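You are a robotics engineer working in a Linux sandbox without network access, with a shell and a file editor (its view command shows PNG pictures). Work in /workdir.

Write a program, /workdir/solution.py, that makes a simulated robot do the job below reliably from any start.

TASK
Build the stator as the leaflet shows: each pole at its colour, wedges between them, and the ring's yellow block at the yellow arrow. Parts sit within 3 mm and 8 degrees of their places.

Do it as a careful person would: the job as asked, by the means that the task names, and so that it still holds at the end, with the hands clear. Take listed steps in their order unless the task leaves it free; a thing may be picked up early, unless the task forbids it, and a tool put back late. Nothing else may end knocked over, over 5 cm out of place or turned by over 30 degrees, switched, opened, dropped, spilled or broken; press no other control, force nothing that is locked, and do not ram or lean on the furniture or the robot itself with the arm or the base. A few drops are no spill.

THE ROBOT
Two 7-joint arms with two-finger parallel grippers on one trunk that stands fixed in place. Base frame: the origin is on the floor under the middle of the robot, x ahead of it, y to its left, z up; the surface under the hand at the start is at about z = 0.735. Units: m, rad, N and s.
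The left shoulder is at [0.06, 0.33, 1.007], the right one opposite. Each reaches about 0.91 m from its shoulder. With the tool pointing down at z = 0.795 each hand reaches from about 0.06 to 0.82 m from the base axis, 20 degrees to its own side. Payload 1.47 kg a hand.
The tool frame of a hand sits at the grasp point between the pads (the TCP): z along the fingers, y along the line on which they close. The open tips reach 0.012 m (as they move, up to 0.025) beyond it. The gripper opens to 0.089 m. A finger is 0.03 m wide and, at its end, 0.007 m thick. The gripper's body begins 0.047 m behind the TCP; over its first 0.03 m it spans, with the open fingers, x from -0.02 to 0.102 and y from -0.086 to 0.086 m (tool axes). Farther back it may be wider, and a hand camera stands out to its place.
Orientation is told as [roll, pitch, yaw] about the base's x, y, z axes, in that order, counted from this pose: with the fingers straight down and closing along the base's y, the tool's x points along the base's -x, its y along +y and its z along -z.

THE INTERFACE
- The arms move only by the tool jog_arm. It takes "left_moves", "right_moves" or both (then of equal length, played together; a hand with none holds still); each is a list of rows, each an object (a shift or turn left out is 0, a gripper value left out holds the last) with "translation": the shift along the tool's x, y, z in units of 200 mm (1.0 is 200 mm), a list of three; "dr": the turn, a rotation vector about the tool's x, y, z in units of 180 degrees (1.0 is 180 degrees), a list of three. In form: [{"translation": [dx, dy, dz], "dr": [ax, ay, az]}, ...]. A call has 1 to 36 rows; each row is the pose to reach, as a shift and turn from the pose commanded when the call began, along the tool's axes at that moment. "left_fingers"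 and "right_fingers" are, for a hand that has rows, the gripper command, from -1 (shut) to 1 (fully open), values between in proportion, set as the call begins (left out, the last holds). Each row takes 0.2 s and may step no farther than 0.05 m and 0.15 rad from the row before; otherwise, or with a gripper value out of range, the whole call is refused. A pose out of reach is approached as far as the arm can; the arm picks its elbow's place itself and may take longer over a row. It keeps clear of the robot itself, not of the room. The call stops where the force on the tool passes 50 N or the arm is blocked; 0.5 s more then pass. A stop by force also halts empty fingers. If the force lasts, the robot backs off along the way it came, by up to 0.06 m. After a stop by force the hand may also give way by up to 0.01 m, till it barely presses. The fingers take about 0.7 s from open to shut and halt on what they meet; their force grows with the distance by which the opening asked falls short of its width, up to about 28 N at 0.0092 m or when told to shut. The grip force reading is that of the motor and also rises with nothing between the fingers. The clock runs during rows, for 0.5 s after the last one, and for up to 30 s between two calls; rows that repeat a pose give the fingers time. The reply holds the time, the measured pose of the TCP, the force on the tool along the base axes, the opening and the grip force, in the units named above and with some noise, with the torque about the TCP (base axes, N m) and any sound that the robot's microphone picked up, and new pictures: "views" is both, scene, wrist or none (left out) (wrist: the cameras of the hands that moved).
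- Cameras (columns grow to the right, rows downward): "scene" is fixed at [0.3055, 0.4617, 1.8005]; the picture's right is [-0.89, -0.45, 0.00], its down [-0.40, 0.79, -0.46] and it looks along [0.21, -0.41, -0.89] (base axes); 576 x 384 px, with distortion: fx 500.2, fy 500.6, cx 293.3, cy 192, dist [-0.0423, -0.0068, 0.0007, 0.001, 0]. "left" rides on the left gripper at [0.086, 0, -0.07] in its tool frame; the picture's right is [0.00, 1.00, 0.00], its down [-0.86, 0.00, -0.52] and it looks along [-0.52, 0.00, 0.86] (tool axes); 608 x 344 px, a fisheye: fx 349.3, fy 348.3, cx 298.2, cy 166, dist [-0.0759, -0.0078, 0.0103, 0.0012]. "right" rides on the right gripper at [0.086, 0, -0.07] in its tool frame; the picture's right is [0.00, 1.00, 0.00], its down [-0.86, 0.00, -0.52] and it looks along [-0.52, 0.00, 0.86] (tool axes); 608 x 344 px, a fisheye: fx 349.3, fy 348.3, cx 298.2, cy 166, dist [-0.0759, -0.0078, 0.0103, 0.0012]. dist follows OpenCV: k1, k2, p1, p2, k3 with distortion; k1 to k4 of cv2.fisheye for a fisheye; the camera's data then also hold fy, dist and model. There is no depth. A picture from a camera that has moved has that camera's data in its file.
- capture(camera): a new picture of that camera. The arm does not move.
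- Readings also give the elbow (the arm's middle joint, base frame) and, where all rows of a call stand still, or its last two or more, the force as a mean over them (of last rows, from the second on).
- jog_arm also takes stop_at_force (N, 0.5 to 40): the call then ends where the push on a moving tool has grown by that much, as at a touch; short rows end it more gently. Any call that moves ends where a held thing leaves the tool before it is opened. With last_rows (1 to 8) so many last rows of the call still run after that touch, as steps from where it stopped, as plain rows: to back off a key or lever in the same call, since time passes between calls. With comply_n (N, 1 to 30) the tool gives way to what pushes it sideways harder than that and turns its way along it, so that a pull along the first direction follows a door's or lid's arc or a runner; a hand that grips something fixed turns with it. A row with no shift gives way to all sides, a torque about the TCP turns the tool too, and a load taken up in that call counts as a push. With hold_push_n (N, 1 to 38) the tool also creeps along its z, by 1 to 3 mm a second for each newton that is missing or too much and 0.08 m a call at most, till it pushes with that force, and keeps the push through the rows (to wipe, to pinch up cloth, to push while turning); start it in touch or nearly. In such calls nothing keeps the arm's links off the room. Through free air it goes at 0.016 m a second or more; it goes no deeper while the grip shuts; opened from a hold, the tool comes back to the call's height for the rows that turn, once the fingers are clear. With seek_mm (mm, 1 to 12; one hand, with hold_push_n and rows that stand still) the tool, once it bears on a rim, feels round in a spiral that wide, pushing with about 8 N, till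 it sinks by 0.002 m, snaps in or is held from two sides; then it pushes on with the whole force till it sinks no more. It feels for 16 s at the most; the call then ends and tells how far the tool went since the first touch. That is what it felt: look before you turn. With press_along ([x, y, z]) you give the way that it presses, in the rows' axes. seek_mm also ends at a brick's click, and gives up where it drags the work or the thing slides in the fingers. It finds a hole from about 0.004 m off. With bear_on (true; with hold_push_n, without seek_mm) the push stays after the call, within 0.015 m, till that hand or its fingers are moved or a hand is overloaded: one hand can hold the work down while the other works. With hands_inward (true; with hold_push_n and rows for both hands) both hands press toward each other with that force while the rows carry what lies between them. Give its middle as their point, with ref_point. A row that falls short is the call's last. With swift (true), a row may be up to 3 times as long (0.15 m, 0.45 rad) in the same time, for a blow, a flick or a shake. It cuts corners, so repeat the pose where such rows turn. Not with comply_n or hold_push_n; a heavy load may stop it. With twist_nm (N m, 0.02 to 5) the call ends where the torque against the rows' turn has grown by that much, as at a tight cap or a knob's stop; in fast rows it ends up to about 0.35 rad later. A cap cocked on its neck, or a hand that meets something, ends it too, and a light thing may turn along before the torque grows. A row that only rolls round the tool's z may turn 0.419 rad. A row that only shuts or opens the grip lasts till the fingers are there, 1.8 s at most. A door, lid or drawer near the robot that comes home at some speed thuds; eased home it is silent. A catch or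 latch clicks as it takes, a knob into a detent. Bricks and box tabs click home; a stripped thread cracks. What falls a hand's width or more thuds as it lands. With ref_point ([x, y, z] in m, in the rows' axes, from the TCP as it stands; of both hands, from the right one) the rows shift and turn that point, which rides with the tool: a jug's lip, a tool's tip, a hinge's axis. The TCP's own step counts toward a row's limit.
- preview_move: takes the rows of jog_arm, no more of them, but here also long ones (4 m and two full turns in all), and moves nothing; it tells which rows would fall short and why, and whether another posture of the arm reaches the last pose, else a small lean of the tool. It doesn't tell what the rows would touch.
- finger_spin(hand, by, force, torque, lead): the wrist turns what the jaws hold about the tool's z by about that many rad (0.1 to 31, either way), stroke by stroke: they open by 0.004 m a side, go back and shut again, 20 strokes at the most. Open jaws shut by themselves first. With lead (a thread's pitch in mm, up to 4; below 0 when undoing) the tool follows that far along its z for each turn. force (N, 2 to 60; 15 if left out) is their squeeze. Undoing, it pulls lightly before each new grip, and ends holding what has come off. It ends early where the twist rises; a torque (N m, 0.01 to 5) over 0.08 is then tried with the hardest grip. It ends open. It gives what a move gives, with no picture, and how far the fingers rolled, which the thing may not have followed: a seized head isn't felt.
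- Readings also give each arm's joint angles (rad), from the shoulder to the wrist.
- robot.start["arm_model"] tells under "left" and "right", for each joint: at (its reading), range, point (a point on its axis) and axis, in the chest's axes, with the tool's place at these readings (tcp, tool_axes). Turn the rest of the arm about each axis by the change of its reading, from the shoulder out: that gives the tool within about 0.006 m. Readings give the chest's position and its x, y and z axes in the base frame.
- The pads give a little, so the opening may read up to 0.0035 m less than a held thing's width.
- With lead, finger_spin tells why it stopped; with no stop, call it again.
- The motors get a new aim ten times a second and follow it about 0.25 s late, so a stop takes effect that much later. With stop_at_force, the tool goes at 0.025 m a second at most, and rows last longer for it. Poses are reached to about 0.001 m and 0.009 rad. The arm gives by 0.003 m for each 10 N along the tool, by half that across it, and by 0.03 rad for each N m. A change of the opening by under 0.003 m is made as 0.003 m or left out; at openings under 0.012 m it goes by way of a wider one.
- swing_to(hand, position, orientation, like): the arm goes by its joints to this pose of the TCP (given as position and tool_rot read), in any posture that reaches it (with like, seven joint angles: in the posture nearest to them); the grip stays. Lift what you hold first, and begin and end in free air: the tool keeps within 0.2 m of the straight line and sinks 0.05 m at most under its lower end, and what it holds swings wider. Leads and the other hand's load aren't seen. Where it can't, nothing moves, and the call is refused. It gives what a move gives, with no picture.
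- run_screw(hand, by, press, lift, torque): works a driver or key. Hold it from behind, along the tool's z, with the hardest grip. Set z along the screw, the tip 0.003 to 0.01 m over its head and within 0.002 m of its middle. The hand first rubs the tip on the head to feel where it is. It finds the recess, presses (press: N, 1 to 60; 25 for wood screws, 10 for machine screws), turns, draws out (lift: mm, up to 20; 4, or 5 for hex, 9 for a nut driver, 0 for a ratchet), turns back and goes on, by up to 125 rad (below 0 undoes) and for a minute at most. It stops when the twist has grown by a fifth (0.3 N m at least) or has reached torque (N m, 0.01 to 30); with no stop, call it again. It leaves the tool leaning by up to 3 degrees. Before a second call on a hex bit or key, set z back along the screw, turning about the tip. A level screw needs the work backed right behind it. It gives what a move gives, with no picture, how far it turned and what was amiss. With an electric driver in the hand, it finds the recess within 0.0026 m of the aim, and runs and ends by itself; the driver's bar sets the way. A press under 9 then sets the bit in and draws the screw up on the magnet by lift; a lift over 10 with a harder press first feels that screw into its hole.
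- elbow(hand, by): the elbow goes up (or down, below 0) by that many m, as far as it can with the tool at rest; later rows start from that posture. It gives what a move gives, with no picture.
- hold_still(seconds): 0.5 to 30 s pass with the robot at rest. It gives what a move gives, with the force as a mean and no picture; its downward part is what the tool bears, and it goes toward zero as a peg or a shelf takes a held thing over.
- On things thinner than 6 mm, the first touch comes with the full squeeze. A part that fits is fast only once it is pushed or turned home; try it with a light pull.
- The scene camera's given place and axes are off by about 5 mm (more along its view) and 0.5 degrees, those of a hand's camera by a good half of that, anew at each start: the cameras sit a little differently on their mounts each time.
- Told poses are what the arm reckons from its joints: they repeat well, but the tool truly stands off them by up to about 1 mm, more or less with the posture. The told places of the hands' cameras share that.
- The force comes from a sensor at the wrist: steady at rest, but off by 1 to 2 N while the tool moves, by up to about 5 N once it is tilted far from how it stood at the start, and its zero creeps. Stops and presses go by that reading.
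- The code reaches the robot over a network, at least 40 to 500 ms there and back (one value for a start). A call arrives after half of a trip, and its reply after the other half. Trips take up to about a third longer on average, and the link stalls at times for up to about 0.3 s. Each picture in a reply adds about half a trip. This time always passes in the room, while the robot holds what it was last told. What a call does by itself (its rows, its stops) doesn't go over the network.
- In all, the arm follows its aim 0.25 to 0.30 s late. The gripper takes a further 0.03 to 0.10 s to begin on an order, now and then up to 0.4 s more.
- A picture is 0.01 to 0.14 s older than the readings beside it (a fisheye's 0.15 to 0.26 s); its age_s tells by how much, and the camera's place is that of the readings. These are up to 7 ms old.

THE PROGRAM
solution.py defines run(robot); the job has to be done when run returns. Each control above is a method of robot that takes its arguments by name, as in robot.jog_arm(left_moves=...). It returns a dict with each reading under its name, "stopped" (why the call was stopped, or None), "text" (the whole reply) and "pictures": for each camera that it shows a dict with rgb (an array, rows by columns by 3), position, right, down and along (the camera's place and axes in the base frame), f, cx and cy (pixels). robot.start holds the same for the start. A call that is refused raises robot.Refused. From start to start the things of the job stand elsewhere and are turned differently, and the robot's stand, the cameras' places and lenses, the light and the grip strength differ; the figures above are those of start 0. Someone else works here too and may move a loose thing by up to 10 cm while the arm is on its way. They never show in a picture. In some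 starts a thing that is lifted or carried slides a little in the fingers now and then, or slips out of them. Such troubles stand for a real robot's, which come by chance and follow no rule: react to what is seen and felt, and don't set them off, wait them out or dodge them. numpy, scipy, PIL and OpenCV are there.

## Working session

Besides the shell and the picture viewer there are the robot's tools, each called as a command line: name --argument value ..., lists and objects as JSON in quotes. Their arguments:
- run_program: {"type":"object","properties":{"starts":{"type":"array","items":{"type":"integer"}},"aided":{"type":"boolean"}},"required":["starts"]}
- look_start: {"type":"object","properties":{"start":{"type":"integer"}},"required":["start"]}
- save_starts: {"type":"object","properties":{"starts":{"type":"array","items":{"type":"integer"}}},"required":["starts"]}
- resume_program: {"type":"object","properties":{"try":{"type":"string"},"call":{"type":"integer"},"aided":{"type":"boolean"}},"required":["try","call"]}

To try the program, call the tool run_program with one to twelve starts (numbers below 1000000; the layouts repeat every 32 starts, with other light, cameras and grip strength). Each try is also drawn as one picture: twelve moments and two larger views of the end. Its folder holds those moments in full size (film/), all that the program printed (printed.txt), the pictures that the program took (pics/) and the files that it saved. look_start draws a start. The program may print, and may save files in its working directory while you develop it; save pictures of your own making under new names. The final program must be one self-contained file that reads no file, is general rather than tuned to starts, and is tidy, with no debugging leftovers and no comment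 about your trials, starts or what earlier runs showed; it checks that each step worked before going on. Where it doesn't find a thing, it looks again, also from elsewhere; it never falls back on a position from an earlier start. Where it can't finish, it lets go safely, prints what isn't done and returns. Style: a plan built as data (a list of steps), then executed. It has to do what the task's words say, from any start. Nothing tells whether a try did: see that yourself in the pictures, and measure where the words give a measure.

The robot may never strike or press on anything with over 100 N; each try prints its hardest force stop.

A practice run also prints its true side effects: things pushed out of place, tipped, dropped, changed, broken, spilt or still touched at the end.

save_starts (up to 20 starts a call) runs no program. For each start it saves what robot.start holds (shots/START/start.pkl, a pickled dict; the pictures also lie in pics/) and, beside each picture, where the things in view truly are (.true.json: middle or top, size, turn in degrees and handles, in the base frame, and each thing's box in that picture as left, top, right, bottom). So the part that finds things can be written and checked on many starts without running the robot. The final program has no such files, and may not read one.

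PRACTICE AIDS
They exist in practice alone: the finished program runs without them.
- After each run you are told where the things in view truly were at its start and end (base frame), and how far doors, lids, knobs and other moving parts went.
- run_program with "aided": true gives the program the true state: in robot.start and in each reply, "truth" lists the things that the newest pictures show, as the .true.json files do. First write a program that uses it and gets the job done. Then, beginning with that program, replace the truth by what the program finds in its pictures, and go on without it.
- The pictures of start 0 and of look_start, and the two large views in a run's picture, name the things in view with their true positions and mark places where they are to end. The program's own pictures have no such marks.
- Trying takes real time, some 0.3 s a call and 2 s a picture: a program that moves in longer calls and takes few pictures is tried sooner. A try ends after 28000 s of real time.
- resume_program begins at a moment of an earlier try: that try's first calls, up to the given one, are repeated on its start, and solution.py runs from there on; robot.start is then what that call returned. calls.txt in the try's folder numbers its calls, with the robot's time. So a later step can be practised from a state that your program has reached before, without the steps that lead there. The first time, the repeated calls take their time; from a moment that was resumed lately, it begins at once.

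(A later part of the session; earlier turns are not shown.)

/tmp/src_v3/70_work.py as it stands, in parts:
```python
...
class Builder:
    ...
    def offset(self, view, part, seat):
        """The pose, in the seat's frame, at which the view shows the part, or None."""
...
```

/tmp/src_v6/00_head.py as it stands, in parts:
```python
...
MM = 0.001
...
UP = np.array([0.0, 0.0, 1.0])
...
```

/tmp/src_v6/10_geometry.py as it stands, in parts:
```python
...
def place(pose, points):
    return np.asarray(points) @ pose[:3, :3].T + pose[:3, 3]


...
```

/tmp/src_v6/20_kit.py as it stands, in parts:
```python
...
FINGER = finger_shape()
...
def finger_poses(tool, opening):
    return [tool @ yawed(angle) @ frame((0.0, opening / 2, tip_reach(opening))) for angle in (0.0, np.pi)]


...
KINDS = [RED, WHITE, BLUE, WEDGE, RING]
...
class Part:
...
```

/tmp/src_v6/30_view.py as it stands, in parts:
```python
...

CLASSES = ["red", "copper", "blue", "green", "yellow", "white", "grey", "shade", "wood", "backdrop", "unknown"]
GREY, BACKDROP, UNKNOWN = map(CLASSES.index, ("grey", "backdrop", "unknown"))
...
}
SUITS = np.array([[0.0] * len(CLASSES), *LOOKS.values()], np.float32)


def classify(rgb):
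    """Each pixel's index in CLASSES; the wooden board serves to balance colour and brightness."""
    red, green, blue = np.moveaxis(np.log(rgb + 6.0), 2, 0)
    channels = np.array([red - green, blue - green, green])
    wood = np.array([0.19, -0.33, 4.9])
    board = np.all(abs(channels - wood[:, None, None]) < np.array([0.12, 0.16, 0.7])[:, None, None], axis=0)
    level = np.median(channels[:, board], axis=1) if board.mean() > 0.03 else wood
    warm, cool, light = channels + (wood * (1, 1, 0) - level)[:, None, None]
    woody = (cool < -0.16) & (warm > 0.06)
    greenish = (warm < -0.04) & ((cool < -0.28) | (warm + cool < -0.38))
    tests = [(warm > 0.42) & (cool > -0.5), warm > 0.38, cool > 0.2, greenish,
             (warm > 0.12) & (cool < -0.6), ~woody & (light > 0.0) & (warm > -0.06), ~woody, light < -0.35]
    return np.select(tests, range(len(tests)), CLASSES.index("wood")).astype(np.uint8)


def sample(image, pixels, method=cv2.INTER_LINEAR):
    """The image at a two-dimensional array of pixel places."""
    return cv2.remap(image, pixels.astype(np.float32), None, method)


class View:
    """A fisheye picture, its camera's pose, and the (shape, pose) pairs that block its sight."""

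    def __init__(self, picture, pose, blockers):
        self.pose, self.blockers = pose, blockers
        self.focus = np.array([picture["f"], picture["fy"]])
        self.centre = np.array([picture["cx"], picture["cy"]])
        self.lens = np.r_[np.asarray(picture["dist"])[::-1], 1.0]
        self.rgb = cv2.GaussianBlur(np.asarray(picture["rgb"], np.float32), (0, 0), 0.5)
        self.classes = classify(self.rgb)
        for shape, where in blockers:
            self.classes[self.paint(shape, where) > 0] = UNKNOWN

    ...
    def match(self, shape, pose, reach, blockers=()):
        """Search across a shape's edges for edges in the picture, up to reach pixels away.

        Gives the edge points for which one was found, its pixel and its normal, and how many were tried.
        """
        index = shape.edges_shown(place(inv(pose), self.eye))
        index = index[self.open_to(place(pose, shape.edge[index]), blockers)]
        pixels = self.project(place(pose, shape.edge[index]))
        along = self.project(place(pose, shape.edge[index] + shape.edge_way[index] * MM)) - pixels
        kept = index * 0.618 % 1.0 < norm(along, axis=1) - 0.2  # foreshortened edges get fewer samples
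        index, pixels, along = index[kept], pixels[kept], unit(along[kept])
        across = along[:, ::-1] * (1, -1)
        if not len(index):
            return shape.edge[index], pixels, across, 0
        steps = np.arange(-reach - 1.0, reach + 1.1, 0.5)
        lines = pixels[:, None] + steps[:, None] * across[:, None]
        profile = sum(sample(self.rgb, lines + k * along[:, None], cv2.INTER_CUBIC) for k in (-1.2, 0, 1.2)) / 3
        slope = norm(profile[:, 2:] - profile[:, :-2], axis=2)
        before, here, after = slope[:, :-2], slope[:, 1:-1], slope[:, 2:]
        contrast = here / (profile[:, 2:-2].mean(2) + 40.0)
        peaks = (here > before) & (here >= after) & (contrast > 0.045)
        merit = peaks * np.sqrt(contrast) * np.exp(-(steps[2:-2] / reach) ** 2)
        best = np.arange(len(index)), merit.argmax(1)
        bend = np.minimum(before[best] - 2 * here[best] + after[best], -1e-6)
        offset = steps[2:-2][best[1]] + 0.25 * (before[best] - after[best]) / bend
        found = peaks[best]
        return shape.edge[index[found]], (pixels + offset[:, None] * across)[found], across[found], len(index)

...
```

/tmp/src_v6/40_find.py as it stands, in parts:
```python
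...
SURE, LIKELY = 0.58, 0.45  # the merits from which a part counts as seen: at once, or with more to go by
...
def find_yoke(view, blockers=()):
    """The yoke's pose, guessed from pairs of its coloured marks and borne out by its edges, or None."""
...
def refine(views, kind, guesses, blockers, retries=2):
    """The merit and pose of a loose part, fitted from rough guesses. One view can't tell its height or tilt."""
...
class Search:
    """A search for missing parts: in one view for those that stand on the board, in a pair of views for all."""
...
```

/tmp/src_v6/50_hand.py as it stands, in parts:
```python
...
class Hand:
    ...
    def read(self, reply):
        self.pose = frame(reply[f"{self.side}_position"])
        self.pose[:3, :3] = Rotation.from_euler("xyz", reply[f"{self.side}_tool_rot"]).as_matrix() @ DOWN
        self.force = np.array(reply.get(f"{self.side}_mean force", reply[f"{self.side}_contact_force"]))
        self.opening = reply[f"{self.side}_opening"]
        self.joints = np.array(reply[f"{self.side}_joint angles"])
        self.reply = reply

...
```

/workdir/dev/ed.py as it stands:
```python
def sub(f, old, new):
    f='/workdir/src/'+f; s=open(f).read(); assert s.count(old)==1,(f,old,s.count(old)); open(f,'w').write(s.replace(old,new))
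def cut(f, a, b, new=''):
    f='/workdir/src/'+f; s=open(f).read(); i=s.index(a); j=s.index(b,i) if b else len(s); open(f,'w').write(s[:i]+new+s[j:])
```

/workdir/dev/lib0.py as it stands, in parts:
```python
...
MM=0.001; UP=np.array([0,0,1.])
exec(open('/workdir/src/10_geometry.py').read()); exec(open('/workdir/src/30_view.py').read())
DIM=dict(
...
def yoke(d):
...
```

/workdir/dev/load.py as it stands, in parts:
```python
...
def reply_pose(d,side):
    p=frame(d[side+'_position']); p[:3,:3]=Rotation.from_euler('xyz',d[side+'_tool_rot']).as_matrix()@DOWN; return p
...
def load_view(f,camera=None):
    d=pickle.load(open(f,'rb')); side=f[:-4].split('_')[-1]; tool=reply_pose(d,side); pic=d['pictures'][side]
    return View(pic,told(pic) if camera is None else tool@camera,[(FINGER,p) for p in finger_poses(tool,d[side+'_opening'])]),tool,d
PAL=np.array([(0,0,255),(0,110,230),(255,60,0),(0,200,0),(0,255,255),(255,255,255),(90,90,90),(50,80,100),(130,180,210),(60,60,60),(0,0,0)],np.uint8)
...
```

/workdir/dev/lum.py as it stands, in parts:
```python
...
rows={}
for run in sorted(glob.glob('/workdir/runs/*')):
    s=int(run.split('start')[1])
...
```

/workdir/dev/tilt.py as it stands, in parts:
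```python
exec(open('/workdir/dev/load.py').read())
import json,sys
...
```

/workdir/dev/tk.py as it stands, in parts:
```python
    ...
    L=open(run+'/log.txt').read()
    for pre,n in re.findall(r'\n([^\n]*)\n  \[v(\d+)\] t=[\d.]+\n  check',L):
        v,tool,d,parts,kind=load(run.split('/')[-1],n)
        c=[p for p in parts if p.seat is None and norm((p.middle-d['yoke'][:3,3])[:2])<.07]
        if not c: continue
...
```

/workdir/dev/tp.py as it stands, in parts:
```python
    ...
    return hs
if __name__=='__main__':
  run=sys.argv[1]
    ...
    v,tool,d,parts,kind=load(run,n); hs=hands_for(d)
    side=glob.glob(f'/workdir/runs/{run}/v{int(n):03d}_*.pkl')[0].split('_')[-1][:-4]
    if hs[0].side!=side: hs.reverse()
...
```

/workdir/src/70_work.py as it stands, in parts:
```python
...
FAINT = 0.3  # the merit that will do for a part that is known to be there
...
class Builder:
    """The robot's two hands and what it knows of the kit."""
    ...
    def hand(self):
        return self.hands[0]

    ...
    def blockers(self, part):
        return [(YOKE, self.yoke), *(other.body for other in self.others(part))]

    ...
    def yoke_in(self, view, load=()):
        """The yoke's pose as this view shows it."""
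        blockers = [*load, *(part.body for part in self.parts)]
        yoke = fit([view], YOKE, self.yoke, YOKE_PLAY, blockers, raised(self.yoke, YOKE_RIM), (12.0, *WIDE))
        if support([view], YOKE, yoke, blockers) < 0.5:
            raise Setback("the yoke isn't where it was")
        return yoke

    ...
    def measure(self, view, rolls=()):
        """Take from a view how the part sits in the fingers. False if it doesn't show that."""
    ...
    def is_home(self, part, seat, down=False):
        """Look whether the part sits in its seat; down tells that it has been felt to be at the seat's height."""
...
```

View /workdir/view/a.png

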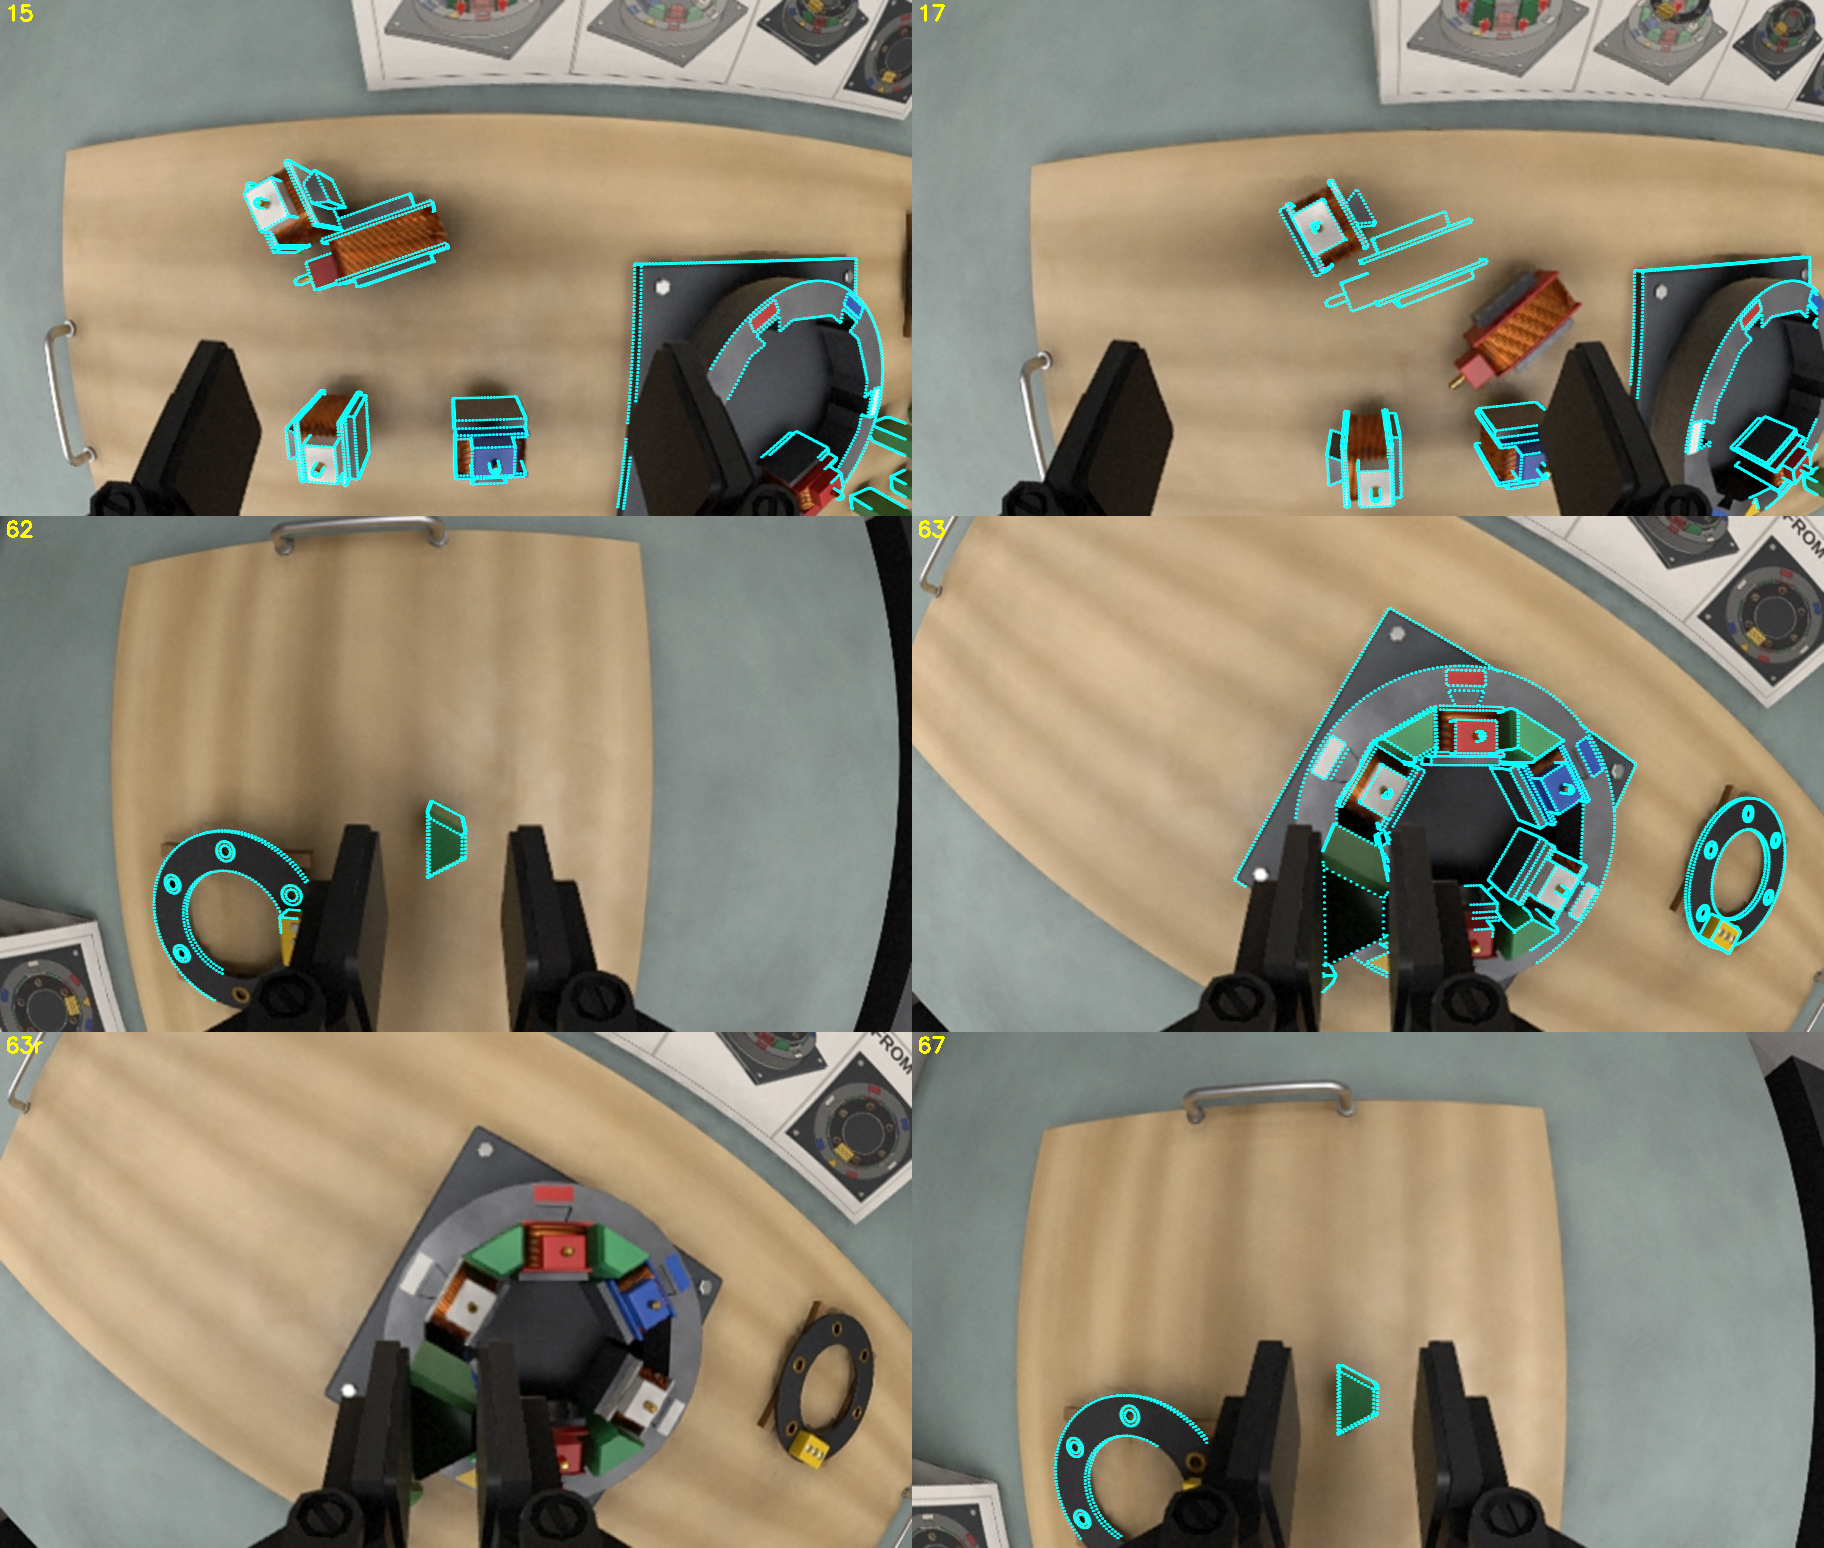

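```bash
cd /workdir; export OMP_NUM_THREADS=1; cat > dev/expose.py <<'E'
def expose(rgb, gain, seed=0):
    if gain == 1: return rgb
    x = np.asarray(rgb, np.float32) / 255
    x = np.where(x < 0.04045, x / 12.92, ((x + 0.055) / 1.055) ** 2.4) * gain
    x = 255 * np.where(x < 0.0031308, x * 12.92, 1.055 * x ** (1 / 2.4) - 0.055)
    x = np.minimum(x, 255) + np.random.default_rng(seed).normal(0, 1.0, x.shape)
    return np.clip(x.round(), 0, 255).astype(np.uint8)
E
cat > dev/tg.py <<'E'
# tg.py out gains runs... : replay of the views at other exposures
exec(open('/workdir/dev/load.py').read()); exec(open('/workdir/dev/expose.py').read())
import sys,re,os,collections
from multiprocessing import Pool
K={k.name:k for k in KINDS}
def load(run,n,gain=1):
    f=glob.glob(f'/workdir/runs/{run}/v{int(n):03d}_*.pkl')[0]; d=pickle.load(open(f,'rb')); side=f[:-4].split('_')[-1]
    tool=reply_pose(d,side); pic=dict(d['pictures'][side]); pic['rgb']=expose(pic['rgb'],gain); d['side']=side
    v=View(pic,tool@d['camera'],[(FINGER,p) for p in finger_poses(tool,d[side+'_opening'])])
    return v,tool,d,[Part(K[a],b,c) for a,b,c in d.get('parts',[])],(K[d['kind']] if d['kind'] else None)
class H: pass
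def builder(v,tool,d,parts,kind):
    b=Builder.__new__(Builder); h=H(); h.pose=tool; h.opening=d[d['side']+'_opening']; h.held=d['held']; h.load=Part(kind,None) if kind else None
    h.look=lambda: v; b.hands=[h]; b.parts=parts; b.yoke=d['yoke']; return b
last=[None]
def LOG(*a): last[0]=a
def one(job):
    run,gain=job; out={}
    L=open(f'/workdir/runs/{run}/log.txt').read()+'\n'
    items=re.findall(r'\[v(\d+)\] t=[\d.]+\n(?=([^\n]*))',L); first=L.index('==')
    for i,(n,nxt) in enumerate(items):
        what=nxt.strip().split(' ')[0]; early=L.index(f'[v{n}]')<first
        if what not in('in','check','sight','stock') and not early: continue
        v,tool,d,parts,kind=a=load(run,n,gain); b=builder(*a); yoke=d['yoke']
        try:
          if early and yoke is not None and norm((v.eye-yoke[:3,3])[:2])<0.02:
            y=find_yoke(v,[p.body for p in parts]); out[run,n]=('yoke','',float(y is not None),None if y is None else y[:3,3])
          elif what=='stock' and 'stock 1' in nxt and early:
            k=len(parts); Search([v],yoke,parts).run()
            out[run,n]=('search','',len(parts)-k,[(p.kind.name,p.middle) for p in parts[k:]])
          elif what=='sight' and 'sight' in nxt and not items[i-1][1].strip().startswith('[v'):
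            loose=[p for p in parts if p.seat is None]; part=min(loose,key=lambda p:norm(np.cross(p.middle-tool[:3,3],UP)))
            m,pose=refine([v],part.kind,[part.pose],b.blockers(part)); out[run,n]=('sight',part.kind.name,m,place(pose,part.kind.shape.middle))
          elif what=='in' and norm((tool-yoke)[:2,3])<0.09:
            b.measure(v); m=last[0][1]; y=b.yoke_in(v,[(kind.shape,tool@b.hand.held)])
            out[run,n]=('hand',kind.name,m,place(inv(y)@tool@b.hand.held,kind.shape.middle*(1,1,.2))*(1,1,.3))
          elif what=='check':
            c=[p for p in parts if p.seat is None and norm((p.middle-yoke[:3,3])[:2])<.07]
            part=min(c,key=lambda p:norm((p.middle-place(tool,(0,0,.07)))[:2])); seat=int(np.argmin([norm((yoke@s-part.pose)[:2,3]) for s in part.kind.seats]))
            try: b.is_home(part,seat)
            except Setback as e:
                if 'yoke' in str(e): raise
            out[run,n]=('check',part.kind.name,last[0][3],last[0][1]*MM*(1,1,.3))
        except Setback as e: out[run,n]=('yokelost','',0,None)
    return gain,out
def report(res,base):
    for gain in res:
        print('gain',gain); G=collections.defaultdict(list); bad=[]
        for key,(what,kind,m,x) in res[gain].items():
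            o=base.get(key); kind=kind.split(' ')[0]
            if what=='search':
                ref=o[3]; wrong=sum(not any(k==k2 and norm(p-p2)<0.004 for k2,p2 in ref) for k,p in x)
                for k in K: G['found',k.split()[0]]+=[(float(any(k2==k and norm(p-p2)<0.004 for k2,p2 in x)),0) for k1,p in ref if k1==k]
                if wrong: bad.append((key,'extra',[(k,(p*1000).round()) for k,p in x if not any(k==k2 and norm(p-p2)<0.004 for k2,p2 in ref)]))
            else:
                dev=norm(x-o[3])/MM if x is not None and o and o[3] is not None else 0
                G[what,kind].append((m,dev))
                if dev>1.5 or m<{'sight':LIKELY}.get(what,FAINT): bad.append((key[0][4:],key[1],what,kind,round(float(m),2),round(float(dev),1)))
        for k in sorted(G):
            r=np.array(G[k])
            if len(r): print('  %-14s n%3d'%(' '.join(k),len(r)),('share %.2f'%r[:,0].mean() if k[0] in('found','yoke') else 'merit '+str(np.percentile(r[:,0],[0,10,50]).round(2))),'dev',np.percentile(r[:,1],[50,90,100]).round(1))
        print('  bad',len(bad),bad[:int(os.environ.get('NB',8))])
if __name__=='__main__':
    gains=[float(g) for g in sys.argv[2].split(',')]; runs=[os.path.basename(r) for p in sys.argv[3:] for r in sorted(glob.glob('/workdir/runs/'+p))]
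    res={g:{} for g in gains}; t=time.time()
    with Pool(2) as pool:
        for g,o in pool.imap_unordered(one,list(product(runs,gains))): res[g].update(o)
    pickle.dump(res,open(sys.argv[1],'wb'))
    report(res,pickle.load(open('/tmp/g_base.pkl','rb'))[1.0]); print(time.time()-t)
E
ls runs | grep -E "^02[26]"| tr '\n' ' '; python dev/tg.py /tmp/g_base.pkl 1,0.16,6 '026_start20[46]*' '026_start207[025679]' '022_start30*'
```

```text
022_start289 022_start290 022_start291 022_start292 022_start293 022_start294 022_start300 022_start304 022_start306 022_start311 022_start317 022_start318 026_start2048 026_start2054 026_start2066 026_start2069 026_start2070 026_start2072 026_start2073 026_start2074 026_start2075 026_start2076 026_start2077 026_start2079 gain 1.0
  check blue     n 24 merit [0.51 0.6  0.65] dev [0. 0. 0.]
  check red      n 24 merit [0.59 0.62 0.68] dev [0. 0. 0.]
  check ring     n 11 merit [0.64 0.66 0.72] dev [0. 0. 0.]
  check wedge    n 78 merit [0.52 0.58 0.67] dev [0. 0. 0.]
  check white    n 24 merit [0.51 0.61 0.7 ] dev [0. 0. 0.]
  found blue     n 24 share 1.00 dev [0. 0. 0.]
  found red      n 24 share 1.00 dev [0. 0. 0.]
  found ring     n 12 share 1.00 dev [0. 0. 0.]
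  found wedge    n 69 share 1.00 dev [0. 0. 0.]
  found white    n 24 share 1.00 dev [0. 0. 0.]
  hand blue      n 26 merit [0.59 0.61 0.67] dev [0. 0. 0.]
  hand red       n 24 merit [0.54 0.61 0.68] dev [0. 0. 0.]
  hand ring      n 11 merit [0.61 0.66 0.76] dev [0. 0. 0.]
  hand wedge     n 71 merit [0.48 0.62 0.7 ] dev [0. 0. 0.]
  hand white     n 24 merit [0.46 0.5  0.63] dev [0. 0. 0.]
  sight blue     n 27 merit [0.55 0.57 0.7 ] dev [0. 0. 0.]
  sight red      n 25 merit [0.44 0.58 0.68] dev [0. 0. 0.]
  sight ring     n 11 merit [0.76 0.76 0.8 ] dev [0. 0. 0.]
  sight wedge    n 75 merit [0.54 0.62 0.67] dev [0. 0. 0.]
  sight white    n 28 merit [0.63 0.64 0.71] dev [0. 0. 0.]
  yoke           n 66 share 1.00 dev [0. 0. 0.]
  bad 1 [('start2075', '010', 'sight', 'red', 0.44, 0.0)]
gain 0.16
  check blue     n 24 merit [0.39 0.43 0.54] dev [0.2 0.4 0.4]
  check red      n 24 merit [0.52 0.54 0.64] dev [0.2 0.4 0.5]
  check ring     n 11 merit [0.6  0.64 0.69] dev [0.  0.1 0.1]
  check wedge    n 78 merit [0.5  0.56 0.65] dev [0.1 0.3 1.8]
  check white    n 24 merit [0.35 0.48 0.61] dev [0.1 0.3 0.3]
  found blue     n 24 share 1.00 dev [0. 0. 0.]
  found red      n 24 share 1.00 dev [0. 0. 0.]
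  found ring     n 12 share 0.92 dev [0. 0. 0.]
  found wedge    n 69 share 0.97 dev [0. 0. 0.]
  found white    n 24 share 0.67 dev [0. 0. 0.]
  hand blue      n 26 merit [0.47 0.54 0.61] dev [0.1 0.2 0.4]
  hand red       n 24 merit [0.44 0.52 0.62] dev [0.1 0.3 0.5]
  hand ring      n 11 merit [0.59 0.62 0.73] dev [0.  0.1 0.1]
  hand wedge     n 71 merit [0.02 0.27 0.61] dev [0.2 1.  3.2]
  hand white     n 24 merit [0.37 0.43 0.54] dev [0.  0.1 0.1]
  sight blue     n 27 merit [0.56 0.58 0.68] dev [0.  0.1 0.1]
  sight red      n 25 merit [0.28 0.55 0.66] dev [0.1 0.1 0.9]
  sight ring     n 11 merit [0.75 0.75 0.79] dev [0. 0. 0.]
  sight wedge    n 75 merit [0.52 0.61 0.68] dev [0.1 0.1 0.2]
  sight white    n 28 merit [0.62 0.64 0.7 ] dev [0.  0.  0.2]
  yoke           n 66 share 1.00 dev [0.  0.1 0.1]
  bad 15 [('start2048', '043', 'hand', 'wedge', 0.18, 0.4), ('start2066', '034', 'hand', 'wedge', 0.38, 2.8), ('start2072', '042', 'hand', 'wedge', 0.08, 0.0), ('start2075', '010', 'sight', 'red', 0.43, 0.1), ('start2076', '036', 'hand', 'wedge', 0.43, 2.9), (('026_start2077', '009'), 'extra', [('wedge', array([ 652., -262.,  780.]))]), ('start2077', '051', 'hand', 'wedge', 0.21, 0.2), ('start2077', '053', 'check', 'wedge', 0.52, 1.8)]
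gain 6.0
  check blue     n 24 merit [0.49 0.61 0.65] dev [0.1 0.2 0.3]
  check red      n 24 merit [0.58 0.61 0.68] dev [0.1 0.2 0.5]
  check ring     n 11 merit [0.   0.29 0.6 ] dev [0.1 0.2 0.2]
  check wedge    n 78 merit [0.15 0.58 0.67] dev [0.1 0.1 0.7]
  check white    n 24 merit [0.32 0.47 0.68] dev [0.2 0.4 0.5]
  found blue     n 24 share 0.38 dev [0. 0. 0.]
  found red      n 24 share 0.58 dev [0. 0. 0.]
  found ring     n 12 share 0.00 dev [0. 0. 0.]
  found wedge    n 69 share 0.68 dev [0. 0. 0.]
  found white    n 24 share 0.12 dev [0. 0. 0.]
  hand blue      n 26 merit [0.43 0.59 0.66] dev [0.1 0.2 0.3]
  hand red       n 24 merit [0.53 0.62 0.68] dev [0.2 0.4 0.6]
  hand ring      n 11 merit [0.   0.   0.64] dev [0.1 0.3 0.6]
  hand wedge     n 69 merit [0.4  0.62 0.71] dev [0.2 0.5 1.1]
  hand white     n 24 merit [0.26 0.32 0.49] dev [0.1 0.4 0.7]
  sight blue     n 27 merit [0.1  0.21 0.43] dev [0.1 0.2 0.3]
  sight red      n 25 merit [0.26 0.54 0.68] dev [0.1 0.2 1.2]
  sight ring     n 11 merit [0.48 0.49 0.61] dev [0.1 0.2 0.2]
  sight wedge    n 75 merit [0.13 0.5  0.68] dev [0.1 0.3 0.5]
  sight white    n 28 merit [0.02 0.23 0.46] dev [0.2 0.4 0.7]
  yoke           n 66 share 0.64 dev [0.2 0.3 0.4]
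  yokelost       n  2 merit [0. 0. 0.] dev [0. 0. 0.]
  bad 68 [('start2048', '018', 'sight', 'white', 0.39, 0.3), ('start2066', '002', 'yoke', '', 0.0, 0.0), ('start2066', '007', 'yoke', '', 0.0, 0.0), ('start2066', '008', 'yoke', '', 0.0, 0.0), ('start2066', '033', 'sight', 'wedge', 0.34, 0.3), ('start2066', '036', 'sight', 'wedge', 0.26, 0.1), ('start2069', '008', 'yoke', '', 0.0, 0.0), ('start2070', '015', 'sight', 'white', 0.4, 0.4)]
206.79990673065186
```

```bash
cd /workdir; export OMP_NUM_THREADS=1; python - <<'E'
exec(open('dev/ed.py').read())
cut('30_view.py','def classify(rgb):','def sample(','''def classify(rgb):
    """Each pixel's index in CLASSES; the wooden board serves to balance colour and brightness.

    Where glare saturates a channel, a paler tint has to do.
    """
    red, green, blue = np.moveaxis(np.log(rgb + 6.0), 2, 0)
    full_red, full_green, full_blue = np.moveaxis(rgb > SATURATED, 2, 0)
    channels = np.array([red - green, blue - green, green])
    wood = np.array([0.19, -0.33, 4.9])
    board = np.all(abs(channels - wood[:, None, None]) < np.array([0.12, 0.16, 0.7])[:, None, None], axis=0)
    level = np.median(channels[:, board], axis=1) if board.mean() > 0.03 and full_red.mean() < 0.2 else wood
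    warm, cool, light = channels + (wood * (1, 1, 0) - level)[:, None, None]
    woody = (cool < -0.16) & (warm > 0.06)
    tests = [(warm > 0.42) & (cool > -0.5) | full_red & (warm > 0.15) & (cool > -0.17),
             (warm > 0.38) | full_red & (warm > 0.2) & (cool < -0.6),
             (cool > 0.2) | full_blue & (warm < -0.14) & (cool > 0.01),
             (warm < -0.04) & ((cool < -0.28) | (warm + cool < -0.38)) | full_green & (warm < -0.14),
             ((warm > 0.12) | full_red) & (cool < -0.55),
             ~woody & (light > 0.0) & (warm > -0.06), ~woody, light < -0.35]
    return np.select(tests, range(len(tests)), CLASSES.index("wood")).astype(np.uint8)


''')
sub('30_view.py','''SUITS = np.array(''','''SATURATED = 247
SUITS = np.array(''')
sub('30_view.py','''(0, 0), 0.5)
''','''(0, 0), 0.5)
        self.rgb *= max(1.0, 125.0 / np.percentile(self.rgb[..., 1], 75))
''')
E
cat > dev/cg.py <<'E'
# cg.py gain run:n... : class maps at another exposure
exec(open('/workdir/dev/tg.py').read().split("class H")[0])
pal=np.array([(255,0,0),(200,100,30),(0,0,255),(0,255,0),(255,255,0),(255,255,255),(120,120,120),(70,50,30),(220,190,140),(40,40,40),(255,0,255),(0,200,200)],np.uint8)
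ims=[]
for a in sys.argv[2:]:
    run,n=a.split(':'); run=run.replace('_','_start'); g=1 if n.endswith('r') else float(sys.argv[1])
    v,tool,d,parts,kind=load(run,n.rstrip('r'),g)
    ims.append(np.hstack([v.rgb.clip(0,255).astype(np.uint8),pal[v.classes]]))
if len(ims)%2: ims.append(ims[0]*0)
im=np.vstack([np.hstack(ims[i:i+2]) for i in range(0,len(ims),2)])
cv2.imwrite('/workdir/view/a.png',cv2.resize(im,None,fx=.8,fy=.8,interpolation=cv2.INTER_AREA)[:,:,::-1])
E
python dev/cg.py 6 026_2074:6r 026_2074:34r 026_2066:2 026_2066:5 026_2070:5 026_2070:15 026_2075:5 026_2075:9 026_2066:33 026_2048:18
```

```text
(no output)
```

View /workdir/view/a.png

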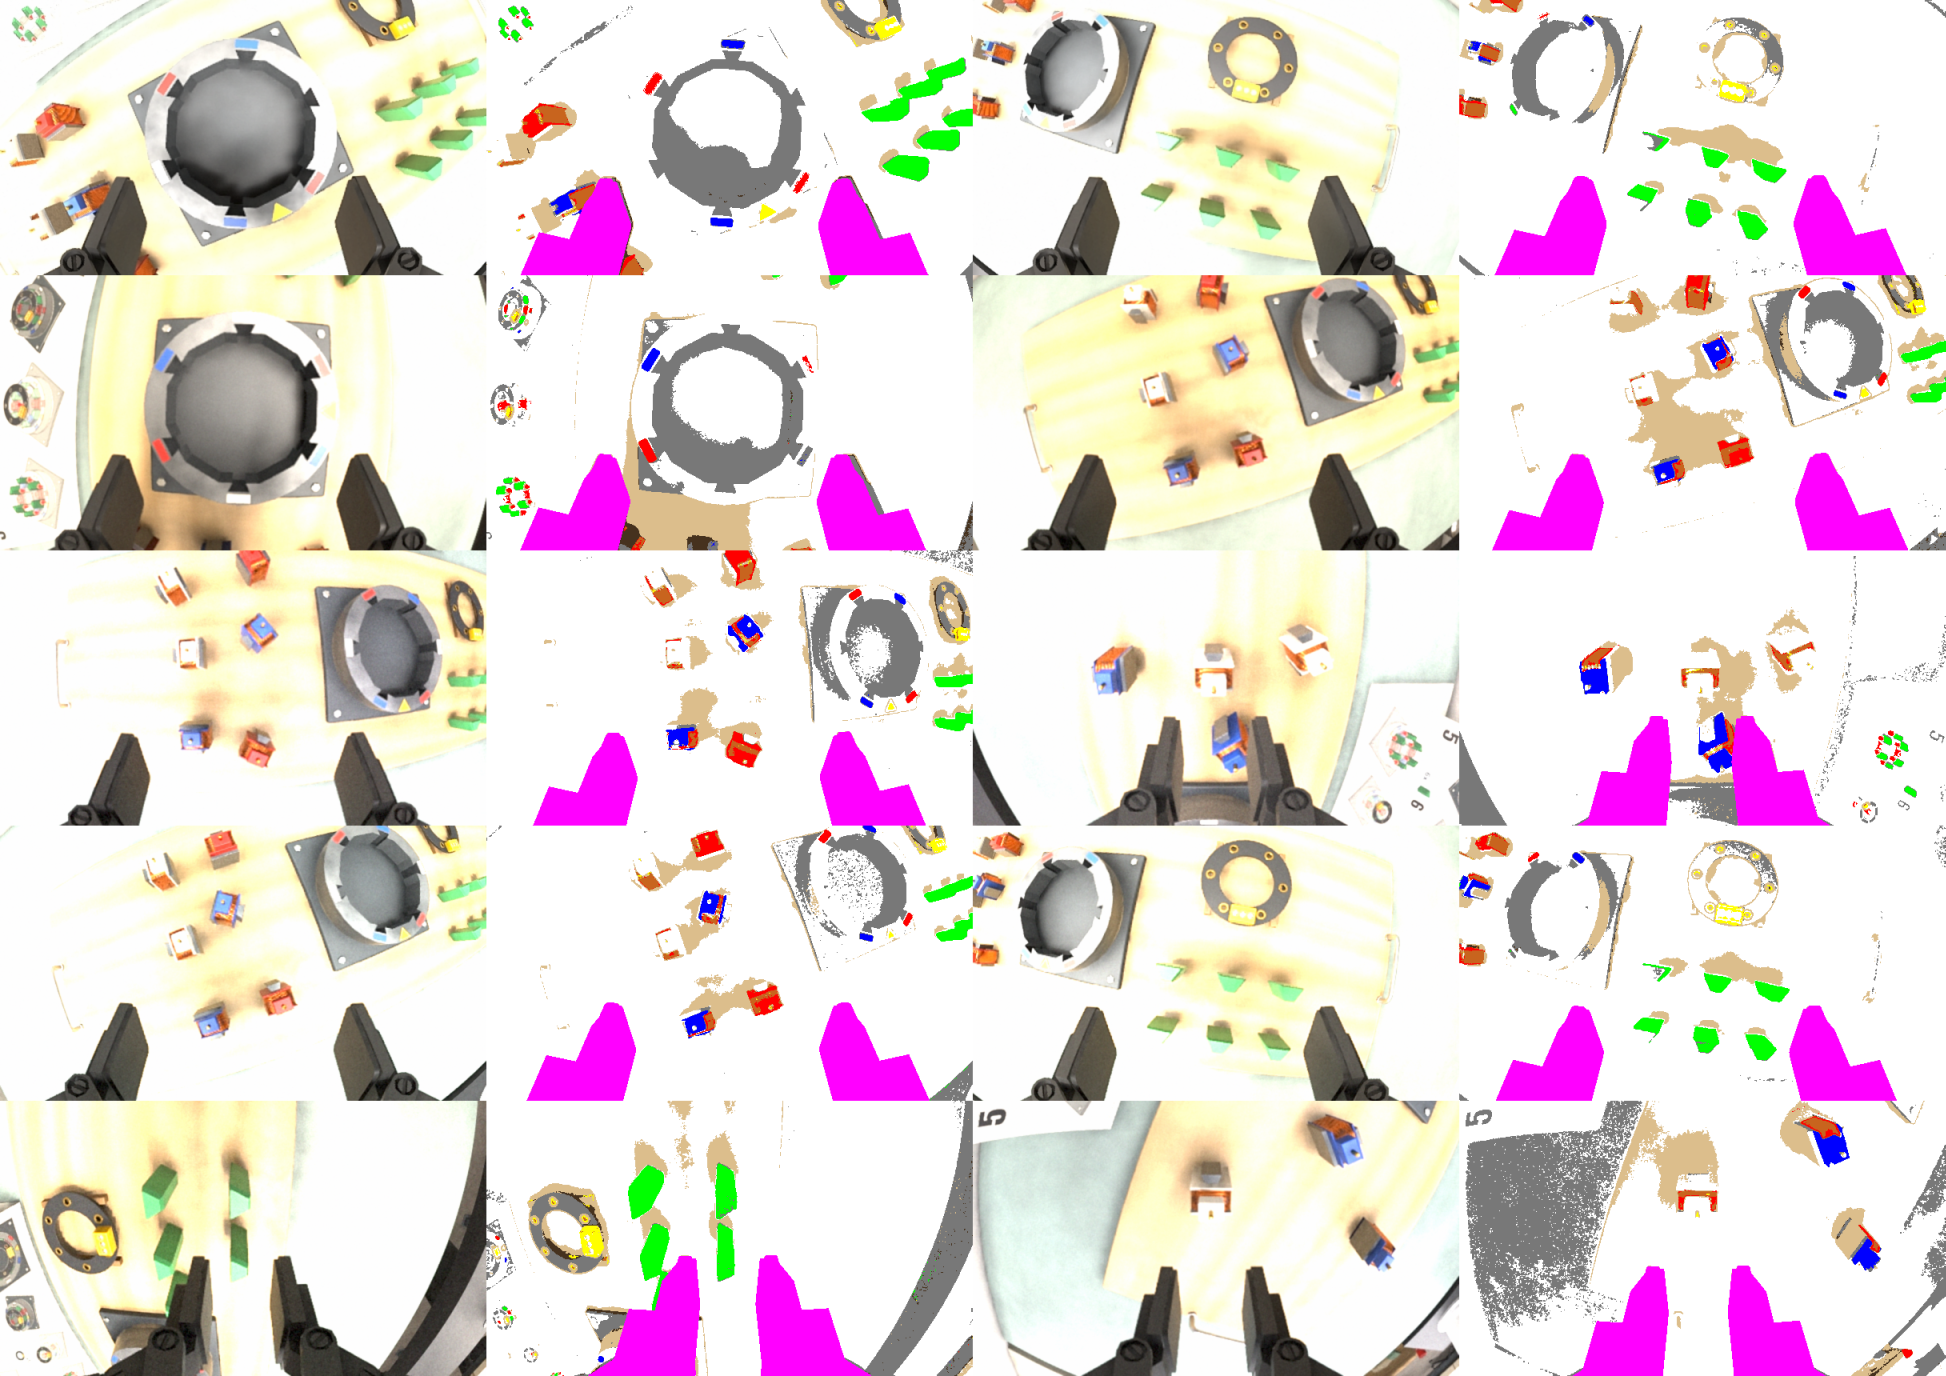

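```bash
cd /workdir; export OMP_NUM_THREADS=1; python - <<'E'
exec(open('dev/ed.py').read())
cut('30_view.py','CLASSES = [','def sample(','''CLASSES = ["red", "copper", "blue", "green", "yellow", "glare", "white", "grey", "shade", "wood", "backdrop", "unknown"]
GREY, BACKDROP, UNKNOWN = map(CLASSES.index, ("grey", "backdrop", "unknown"))
LOOKS = {  # how well each class of pixel, in the order above, suits a stuff
    "red": [1.0, 0.3, -1.0, -1.0, -1.0, -0.6, -1.0, -0.5, -0.5, -1.0, -0.7, 0.0],
    "blue": [-1.0, -0.3, 1.0, -1.0, -1.0, -0.3, -1.0, 0.0, -0.2, -1.0, -0.4, 0.0],
    "white": [-1.0, -0.3, -1.0, -1.0, -1.0, 0.6, 1.0, 0.45, 0.45, -0.4, -0.1, 0.0],
    "green": [-1.0, -1.0, -1.0, 1.0, -1.0, -0.1, -1.0, -0.7, -0.5, -1.0, -0.7, 0.0],
    "yellow": [-1.0, 0.0, -1.0, -1.0, 1.0, 0.0, 0.0, -0.5, -0.3, -0.5, -0.5, 0.0],
    "copper": [0.3, 1.0, -0.3, -1.0, 0.2, -0.3, -0.5, -0.3, 0.0, -1.0, -0.5, 0.0],
    "steel": [-0.5, -0.5, -0.5, -1.0, -1.0, 0.0, 0.2, 0.7, 0.5, -0.7, 0.0, 0.0],
    "brass": [0.0, 0.3, 0.0, 0.0, 0.3, 0.0, 0.0, 0.0, 0.0, 0.0, 0.0, 0.0],
    "dark": [-1.0, -0.3, -0.5, -1.0, -0.3, -0.5, -0.5, 0.7, 0.0, -1.0, 0.5, 0.0],
}
SUITS = np.array([[0.0] * len(CLASSES), *LOOKS.values()], np.float32)
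SATURATED = 247


def classify(rgb):
    """Each pixel's index in CLASSES; the wooden board serves to balance colour and brightness.

    In a washed-out picture white can't be told from the board, and paler tints have to do for the colours.
    """
    full_red, full_green, full_blue = np.moveaxis(rgb > SATURATED, 2, 0)
    washed_out = full_red.mean() > 0.2
    red, green, blue = np.moveaxis(np.log(rgb + 6.0), 2, 0)
    channels = np.array([red - green, blue - green, green])
    wood = np.array([0.19, -0.33, 5.8 if washed_out else 4.9])
    board = np.all(abs(channels - wood[:, None, None]) < np.array([0.12, 0.16, 0.7])[:, None, None], axis=0)
    level = np.median(channels[:, board], axis=1) if board.mean() > 0.03 and not washed_out else wood
    warm, cool, light = channels + (wood * (1, 1, 0) - level)[:, None, None]
    woody = (cool < -0.16) & (warm > 0.06)
    tests = [(warm > 0.42) & (cool > -0.5) | full_red & (warm > 0.15) & (cool > -0.17),
             (warm > 0.38) | full_red & (warm > 0.2) & (cool < -0.6),
             (cool > 0.2) | full_blue & (warm < -0.14) & (cool > 0.01),
             (warm < -0.04) & ((cool < -0.28) | (warm + cool < -0.38)) | full_green & (warm < -0.14),
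             ((warm > 0.12) | full_red) & (cool < -0.55),
             full_green & washed_out, ~woody & (light > 0.0) & (warm > -0.06), ~woody, light < -0.35]
    return np.select(tests, range(len(tests)), CLASSES.index("wood")).astype(np.uint8)


''')
sub('30_view.py','''        return shape.edge[index[found]], (pixels + offset[:, None] * across)[found], across[found], len(index)''','''        tried = np.sum(found | (profile[..., 1].min(1) < SATURATED))
        return shape.edge[index[found]], (pixels + offset[:, None] * across)[found], across[found], tried''')
sub('30_view.py','and how many were tried.','and how many could have been.')
E
NB=14 python dev/tg.py /tmp/g1.pkl 1,0.16,6 '026_start20[46]*' '026_start207[025679]' '022_start30*'
```

```text
gain 1.0
  check blue     n 24 merit [0.51 0.6  0.65] dev [0. 0. 0.]
  check red      n 24 merit [0.58 0.62 0.68] dev [0. 0. 0.]
  check ring     n 11 merit [0.64 0.66 0.72] dev [0. 0. 0.]
  check wedge    n 78 merit [0.52 0.59 0.67] dev [0.  0.  0.1]
  check white    n 24 merit [0.51 0.61 0.7 ] dev [0. 0. 0.]
  found blue     n 24 share 1.00 dev [0. 0. 0.]
  found red      n 24 share 1.00 dev [0. 0. 0.]
  found ring     n 12 share 1.00 dev [0. 0. 0.]
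  found wedge    n 69 share 1.00 dev [0. 0. 0.]
  found white    n 24 share 1.00 dev [0. 0. 0.]
  hand blue      n 26 merit [0.59 0.61 0.67] dev [0. 0. 0.]
  hand red       n 24 merit [0.54 0.61 0.68] dev [0. 0. 0.]
  hand ring      n 11 merit [0.61 0.66 0.76] dev [0. 0. 0.]
  hand wedge     n 71 merit [0.48 0.62 0.7 ] dev [0.  0.  0.1]
  hand white     n 24 merit [0.46 0.5  0.63] dev [0. 0. 0.]
  sight blue     n 27 merit [0.55 0.57 0.7 ] dev [0. 0. 0.]
  sight red      n 25 merit [0.44 0.58 0.68] dev [0. 0. 0.]
  sight ring     n 11 merit [0.76 0.76 0.8 ] dev [0. 0. 0.]
  sight wedge    n 75 merit [0.54 0.62 0.67] dev [0. 0. 0.]
  sight white    n 28 merit [0.63 0.64 0.71] dev [0. 0. 0.]
  yoke           n 66 share 1.00 dev [0. 0. 0.]
  bad 1 [('start2075', '010', 'sight', 'red', 0.44, 0.0)]
gain 0.16
  check blue     n 24 merit [0.53 0.57 0.64] dev [0.2 0.4 0.6]
  check red      n 24 merit [0.58 0.59 0.66] dev [0.2 0.4 0.6]
  check ring     n 11 merit [0.48 0.53 0.68] dev [0.  0.1 0.1]
  check wedge    n 78 merit [0.55 0.61 0.68] dev [0.1 0.2 1.8]
  check white    n 24 merit [0.42 0.55 0.66] dev [0.2 0.3 0.4]
  found blue     n 24 share 0.96 dev [0. 0. 0.]
  found red      n 24 share 1.00 dev [0. 0. 0.]
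  found ring     n 12 share 1.00 dev [0. 0. 0.]
  found wedge    n 69 share 0.97 dev [0. 0. 0.]
  found white    n 24 share 1.00 dev [0. 0. 0.]
  hand blue      n 26 merit [0.54 0.63 0.67] dev [0.1 0.2 0.4]
  hand red       n 24 merit [0.57 0.61 0.66] dev [0.1 0.4 1.2]
  hand ring      n 11 merit [0.38 0.52 0.69] dev [0.  0.1 0.1]
  hand wedge     n 71 merit [0.29 0.52 0.69] dev [0.1 0.7 3.2]
  hand white     n 24 merit [0.31 0.4  0.6 ] dev [0.  0.1 0.2]
  sight blue     n 27 merit [0.58 0.6  0.69] dev [0.  0.1 0.1]
  sight red      n 25 merit [0.44 0.58 0.67] dev [0.1 0.1 0.3]
  sight ring     n 11 merit [0.64 0.66 0.75] dev [0. 0. 0.]
  sight wedge    n 75 merit [0.54 0.63 0.68] dev [0.  0.1 0.2]
  sight white    n 28 merit [0.64 0.65 0.72] dev [0.  0.  0.3]
  yoke           n 66 share 0.88 dev [0.  0.1 3.6]
  bad 19 [('start2066', '003', 'yoke', '', 0.0, 0.0), ('start2066', '004', 'yoke', '', 0.0, 0.0), ('start2066', '007', 'yoke', '', 0.0, 0.0), ('start2069', '002', 'yoke', '', 0.0, 0.0), ('start2069', '006', 'yoke', '', 1.0, 3.6), ('start2069', '008', 'yoke', '', 0.0, 0.0), (('026_start2070', '006'), 'extra', [('wedge', array([ 602., -112.,  780.]))]), ('start2072', '003', 'yoke', '', 0.0, 0.0), ('start2075', '010', 'sight', 'red', 0.44, 0.1), (('026_start2077', '009'), 'extra', [('wedge', array([ 652., -262.,  780.]))]), ('start2077', '051', 'hand', 'wedge', 0.51, 2.6), ('start2077', '053', 'check', 'wedge', 0.55, 1.8), ('start2079', '008', 'yoke', '', 0.0, 0.0), ('start300', '007', 'yoke', '', 1.0, 2.7)]
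gain 6.0
  check blue     n 24 merit [0.49 0.61 0.65] dev [0.1 0.2 0.3]
  check red      n 24 merit [0.58 0.61 0.68] dev [0.1 0.2 0.5]
  check ring     n 11 merit [0.64 0.66 0.72] dev [0.1 0.2 0.2]
  check wedge    n 78 merit [0.51 0.59 0.67] dev [0.1 0.1 0.6]
  check white    n 24 merit [0.54 0.59 0.66] dev [0.2 0.4 0.5]
  found blue     n 24 share 0.79 dev [0. 0. 0.]
  found red      n 24 share 1.00 dev [0. 0. 0.]
  found ring     n 12 share 1.00 dev [0. 0. 0.]
  found wedge    n 69 share 0.88 dev [0. 0. 0.]
  found white    n 24 share 0.00 dev [0. 0. 0.]
  hand blue      n 26 merit [0.59 0.62 0.68] dev [0.1 0.2 0.3]
  hand red       n 24 merit [0.53 0.62 0.68] dev [0.2 0.4 0.6]
  hand ring      n 11 merit [0.61 0.63 0.75] dev [0.1 0.2 0.3]
  hand wedge     n 71 merit [0.55 0.63 0.71] dev [0.2 0.7 1.6]
  hand white     n 24 merit [0.37 0.48 0.58] dev [0.1 0.3 0.6]
  sight blue     n 27 merit [0.54 0.57 0.67] dev [0.1 0.2 0.3]
  sight red      n 25 merit [0.29 0.55 0.68] dev [0.1 0.2 1.2]
  sight ring     n 11 merit [0.7  0.72 0.79] dev [0.1 0.2 0.2]
  sight wedge    n 75 merit [0.51 0.61 0.7 ] dev [0.1 0.3 0.5]
  sight white    n 28 merit [0.47 0.52 0.58] dev [0.2 0.4 0.7]
  yoke           n 66 share 0.88 dev [0.2 0.4 0.6]
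  bad 11 [('start2072', '002', 'yoke', '', 0.0, 0.0), ('start2075', '002', 'yoke', '', 0.0, 0.0), ('start2075', '008', 'yoke', '', 0.0, 0.0), ('start2076', '002', 'yoke', '', 0.0, 0.0), ('start2076', '008', 'yoke', '', 0.0, 0.0), (('026_start2077', '009'), 'extra', [('wedge', array([ 652., -262.,  780.]))]), ('start2079', '002', 'yoke', '', 0.0, 0.0), ('start300', '002', 'yoke', '', 0.0, 0.0), ('start304', '002', 'yoke', '', 0.0, 0.0), ('start304', '013', 'sight', 'red', 0.29, 1.2), ('start304', '031', 'hand', 'wedge', 0.64, 1.6)]
240.80570363998413
```

```bash
cd /workdir; export OMP_NUM_THREADS=1; python dev/cg.py 0.16 026_2066:3 026_2069:2 032_5035:3r 032_5035:63r 026_2077:51 026_2066:34
```

```text
(no output)
```

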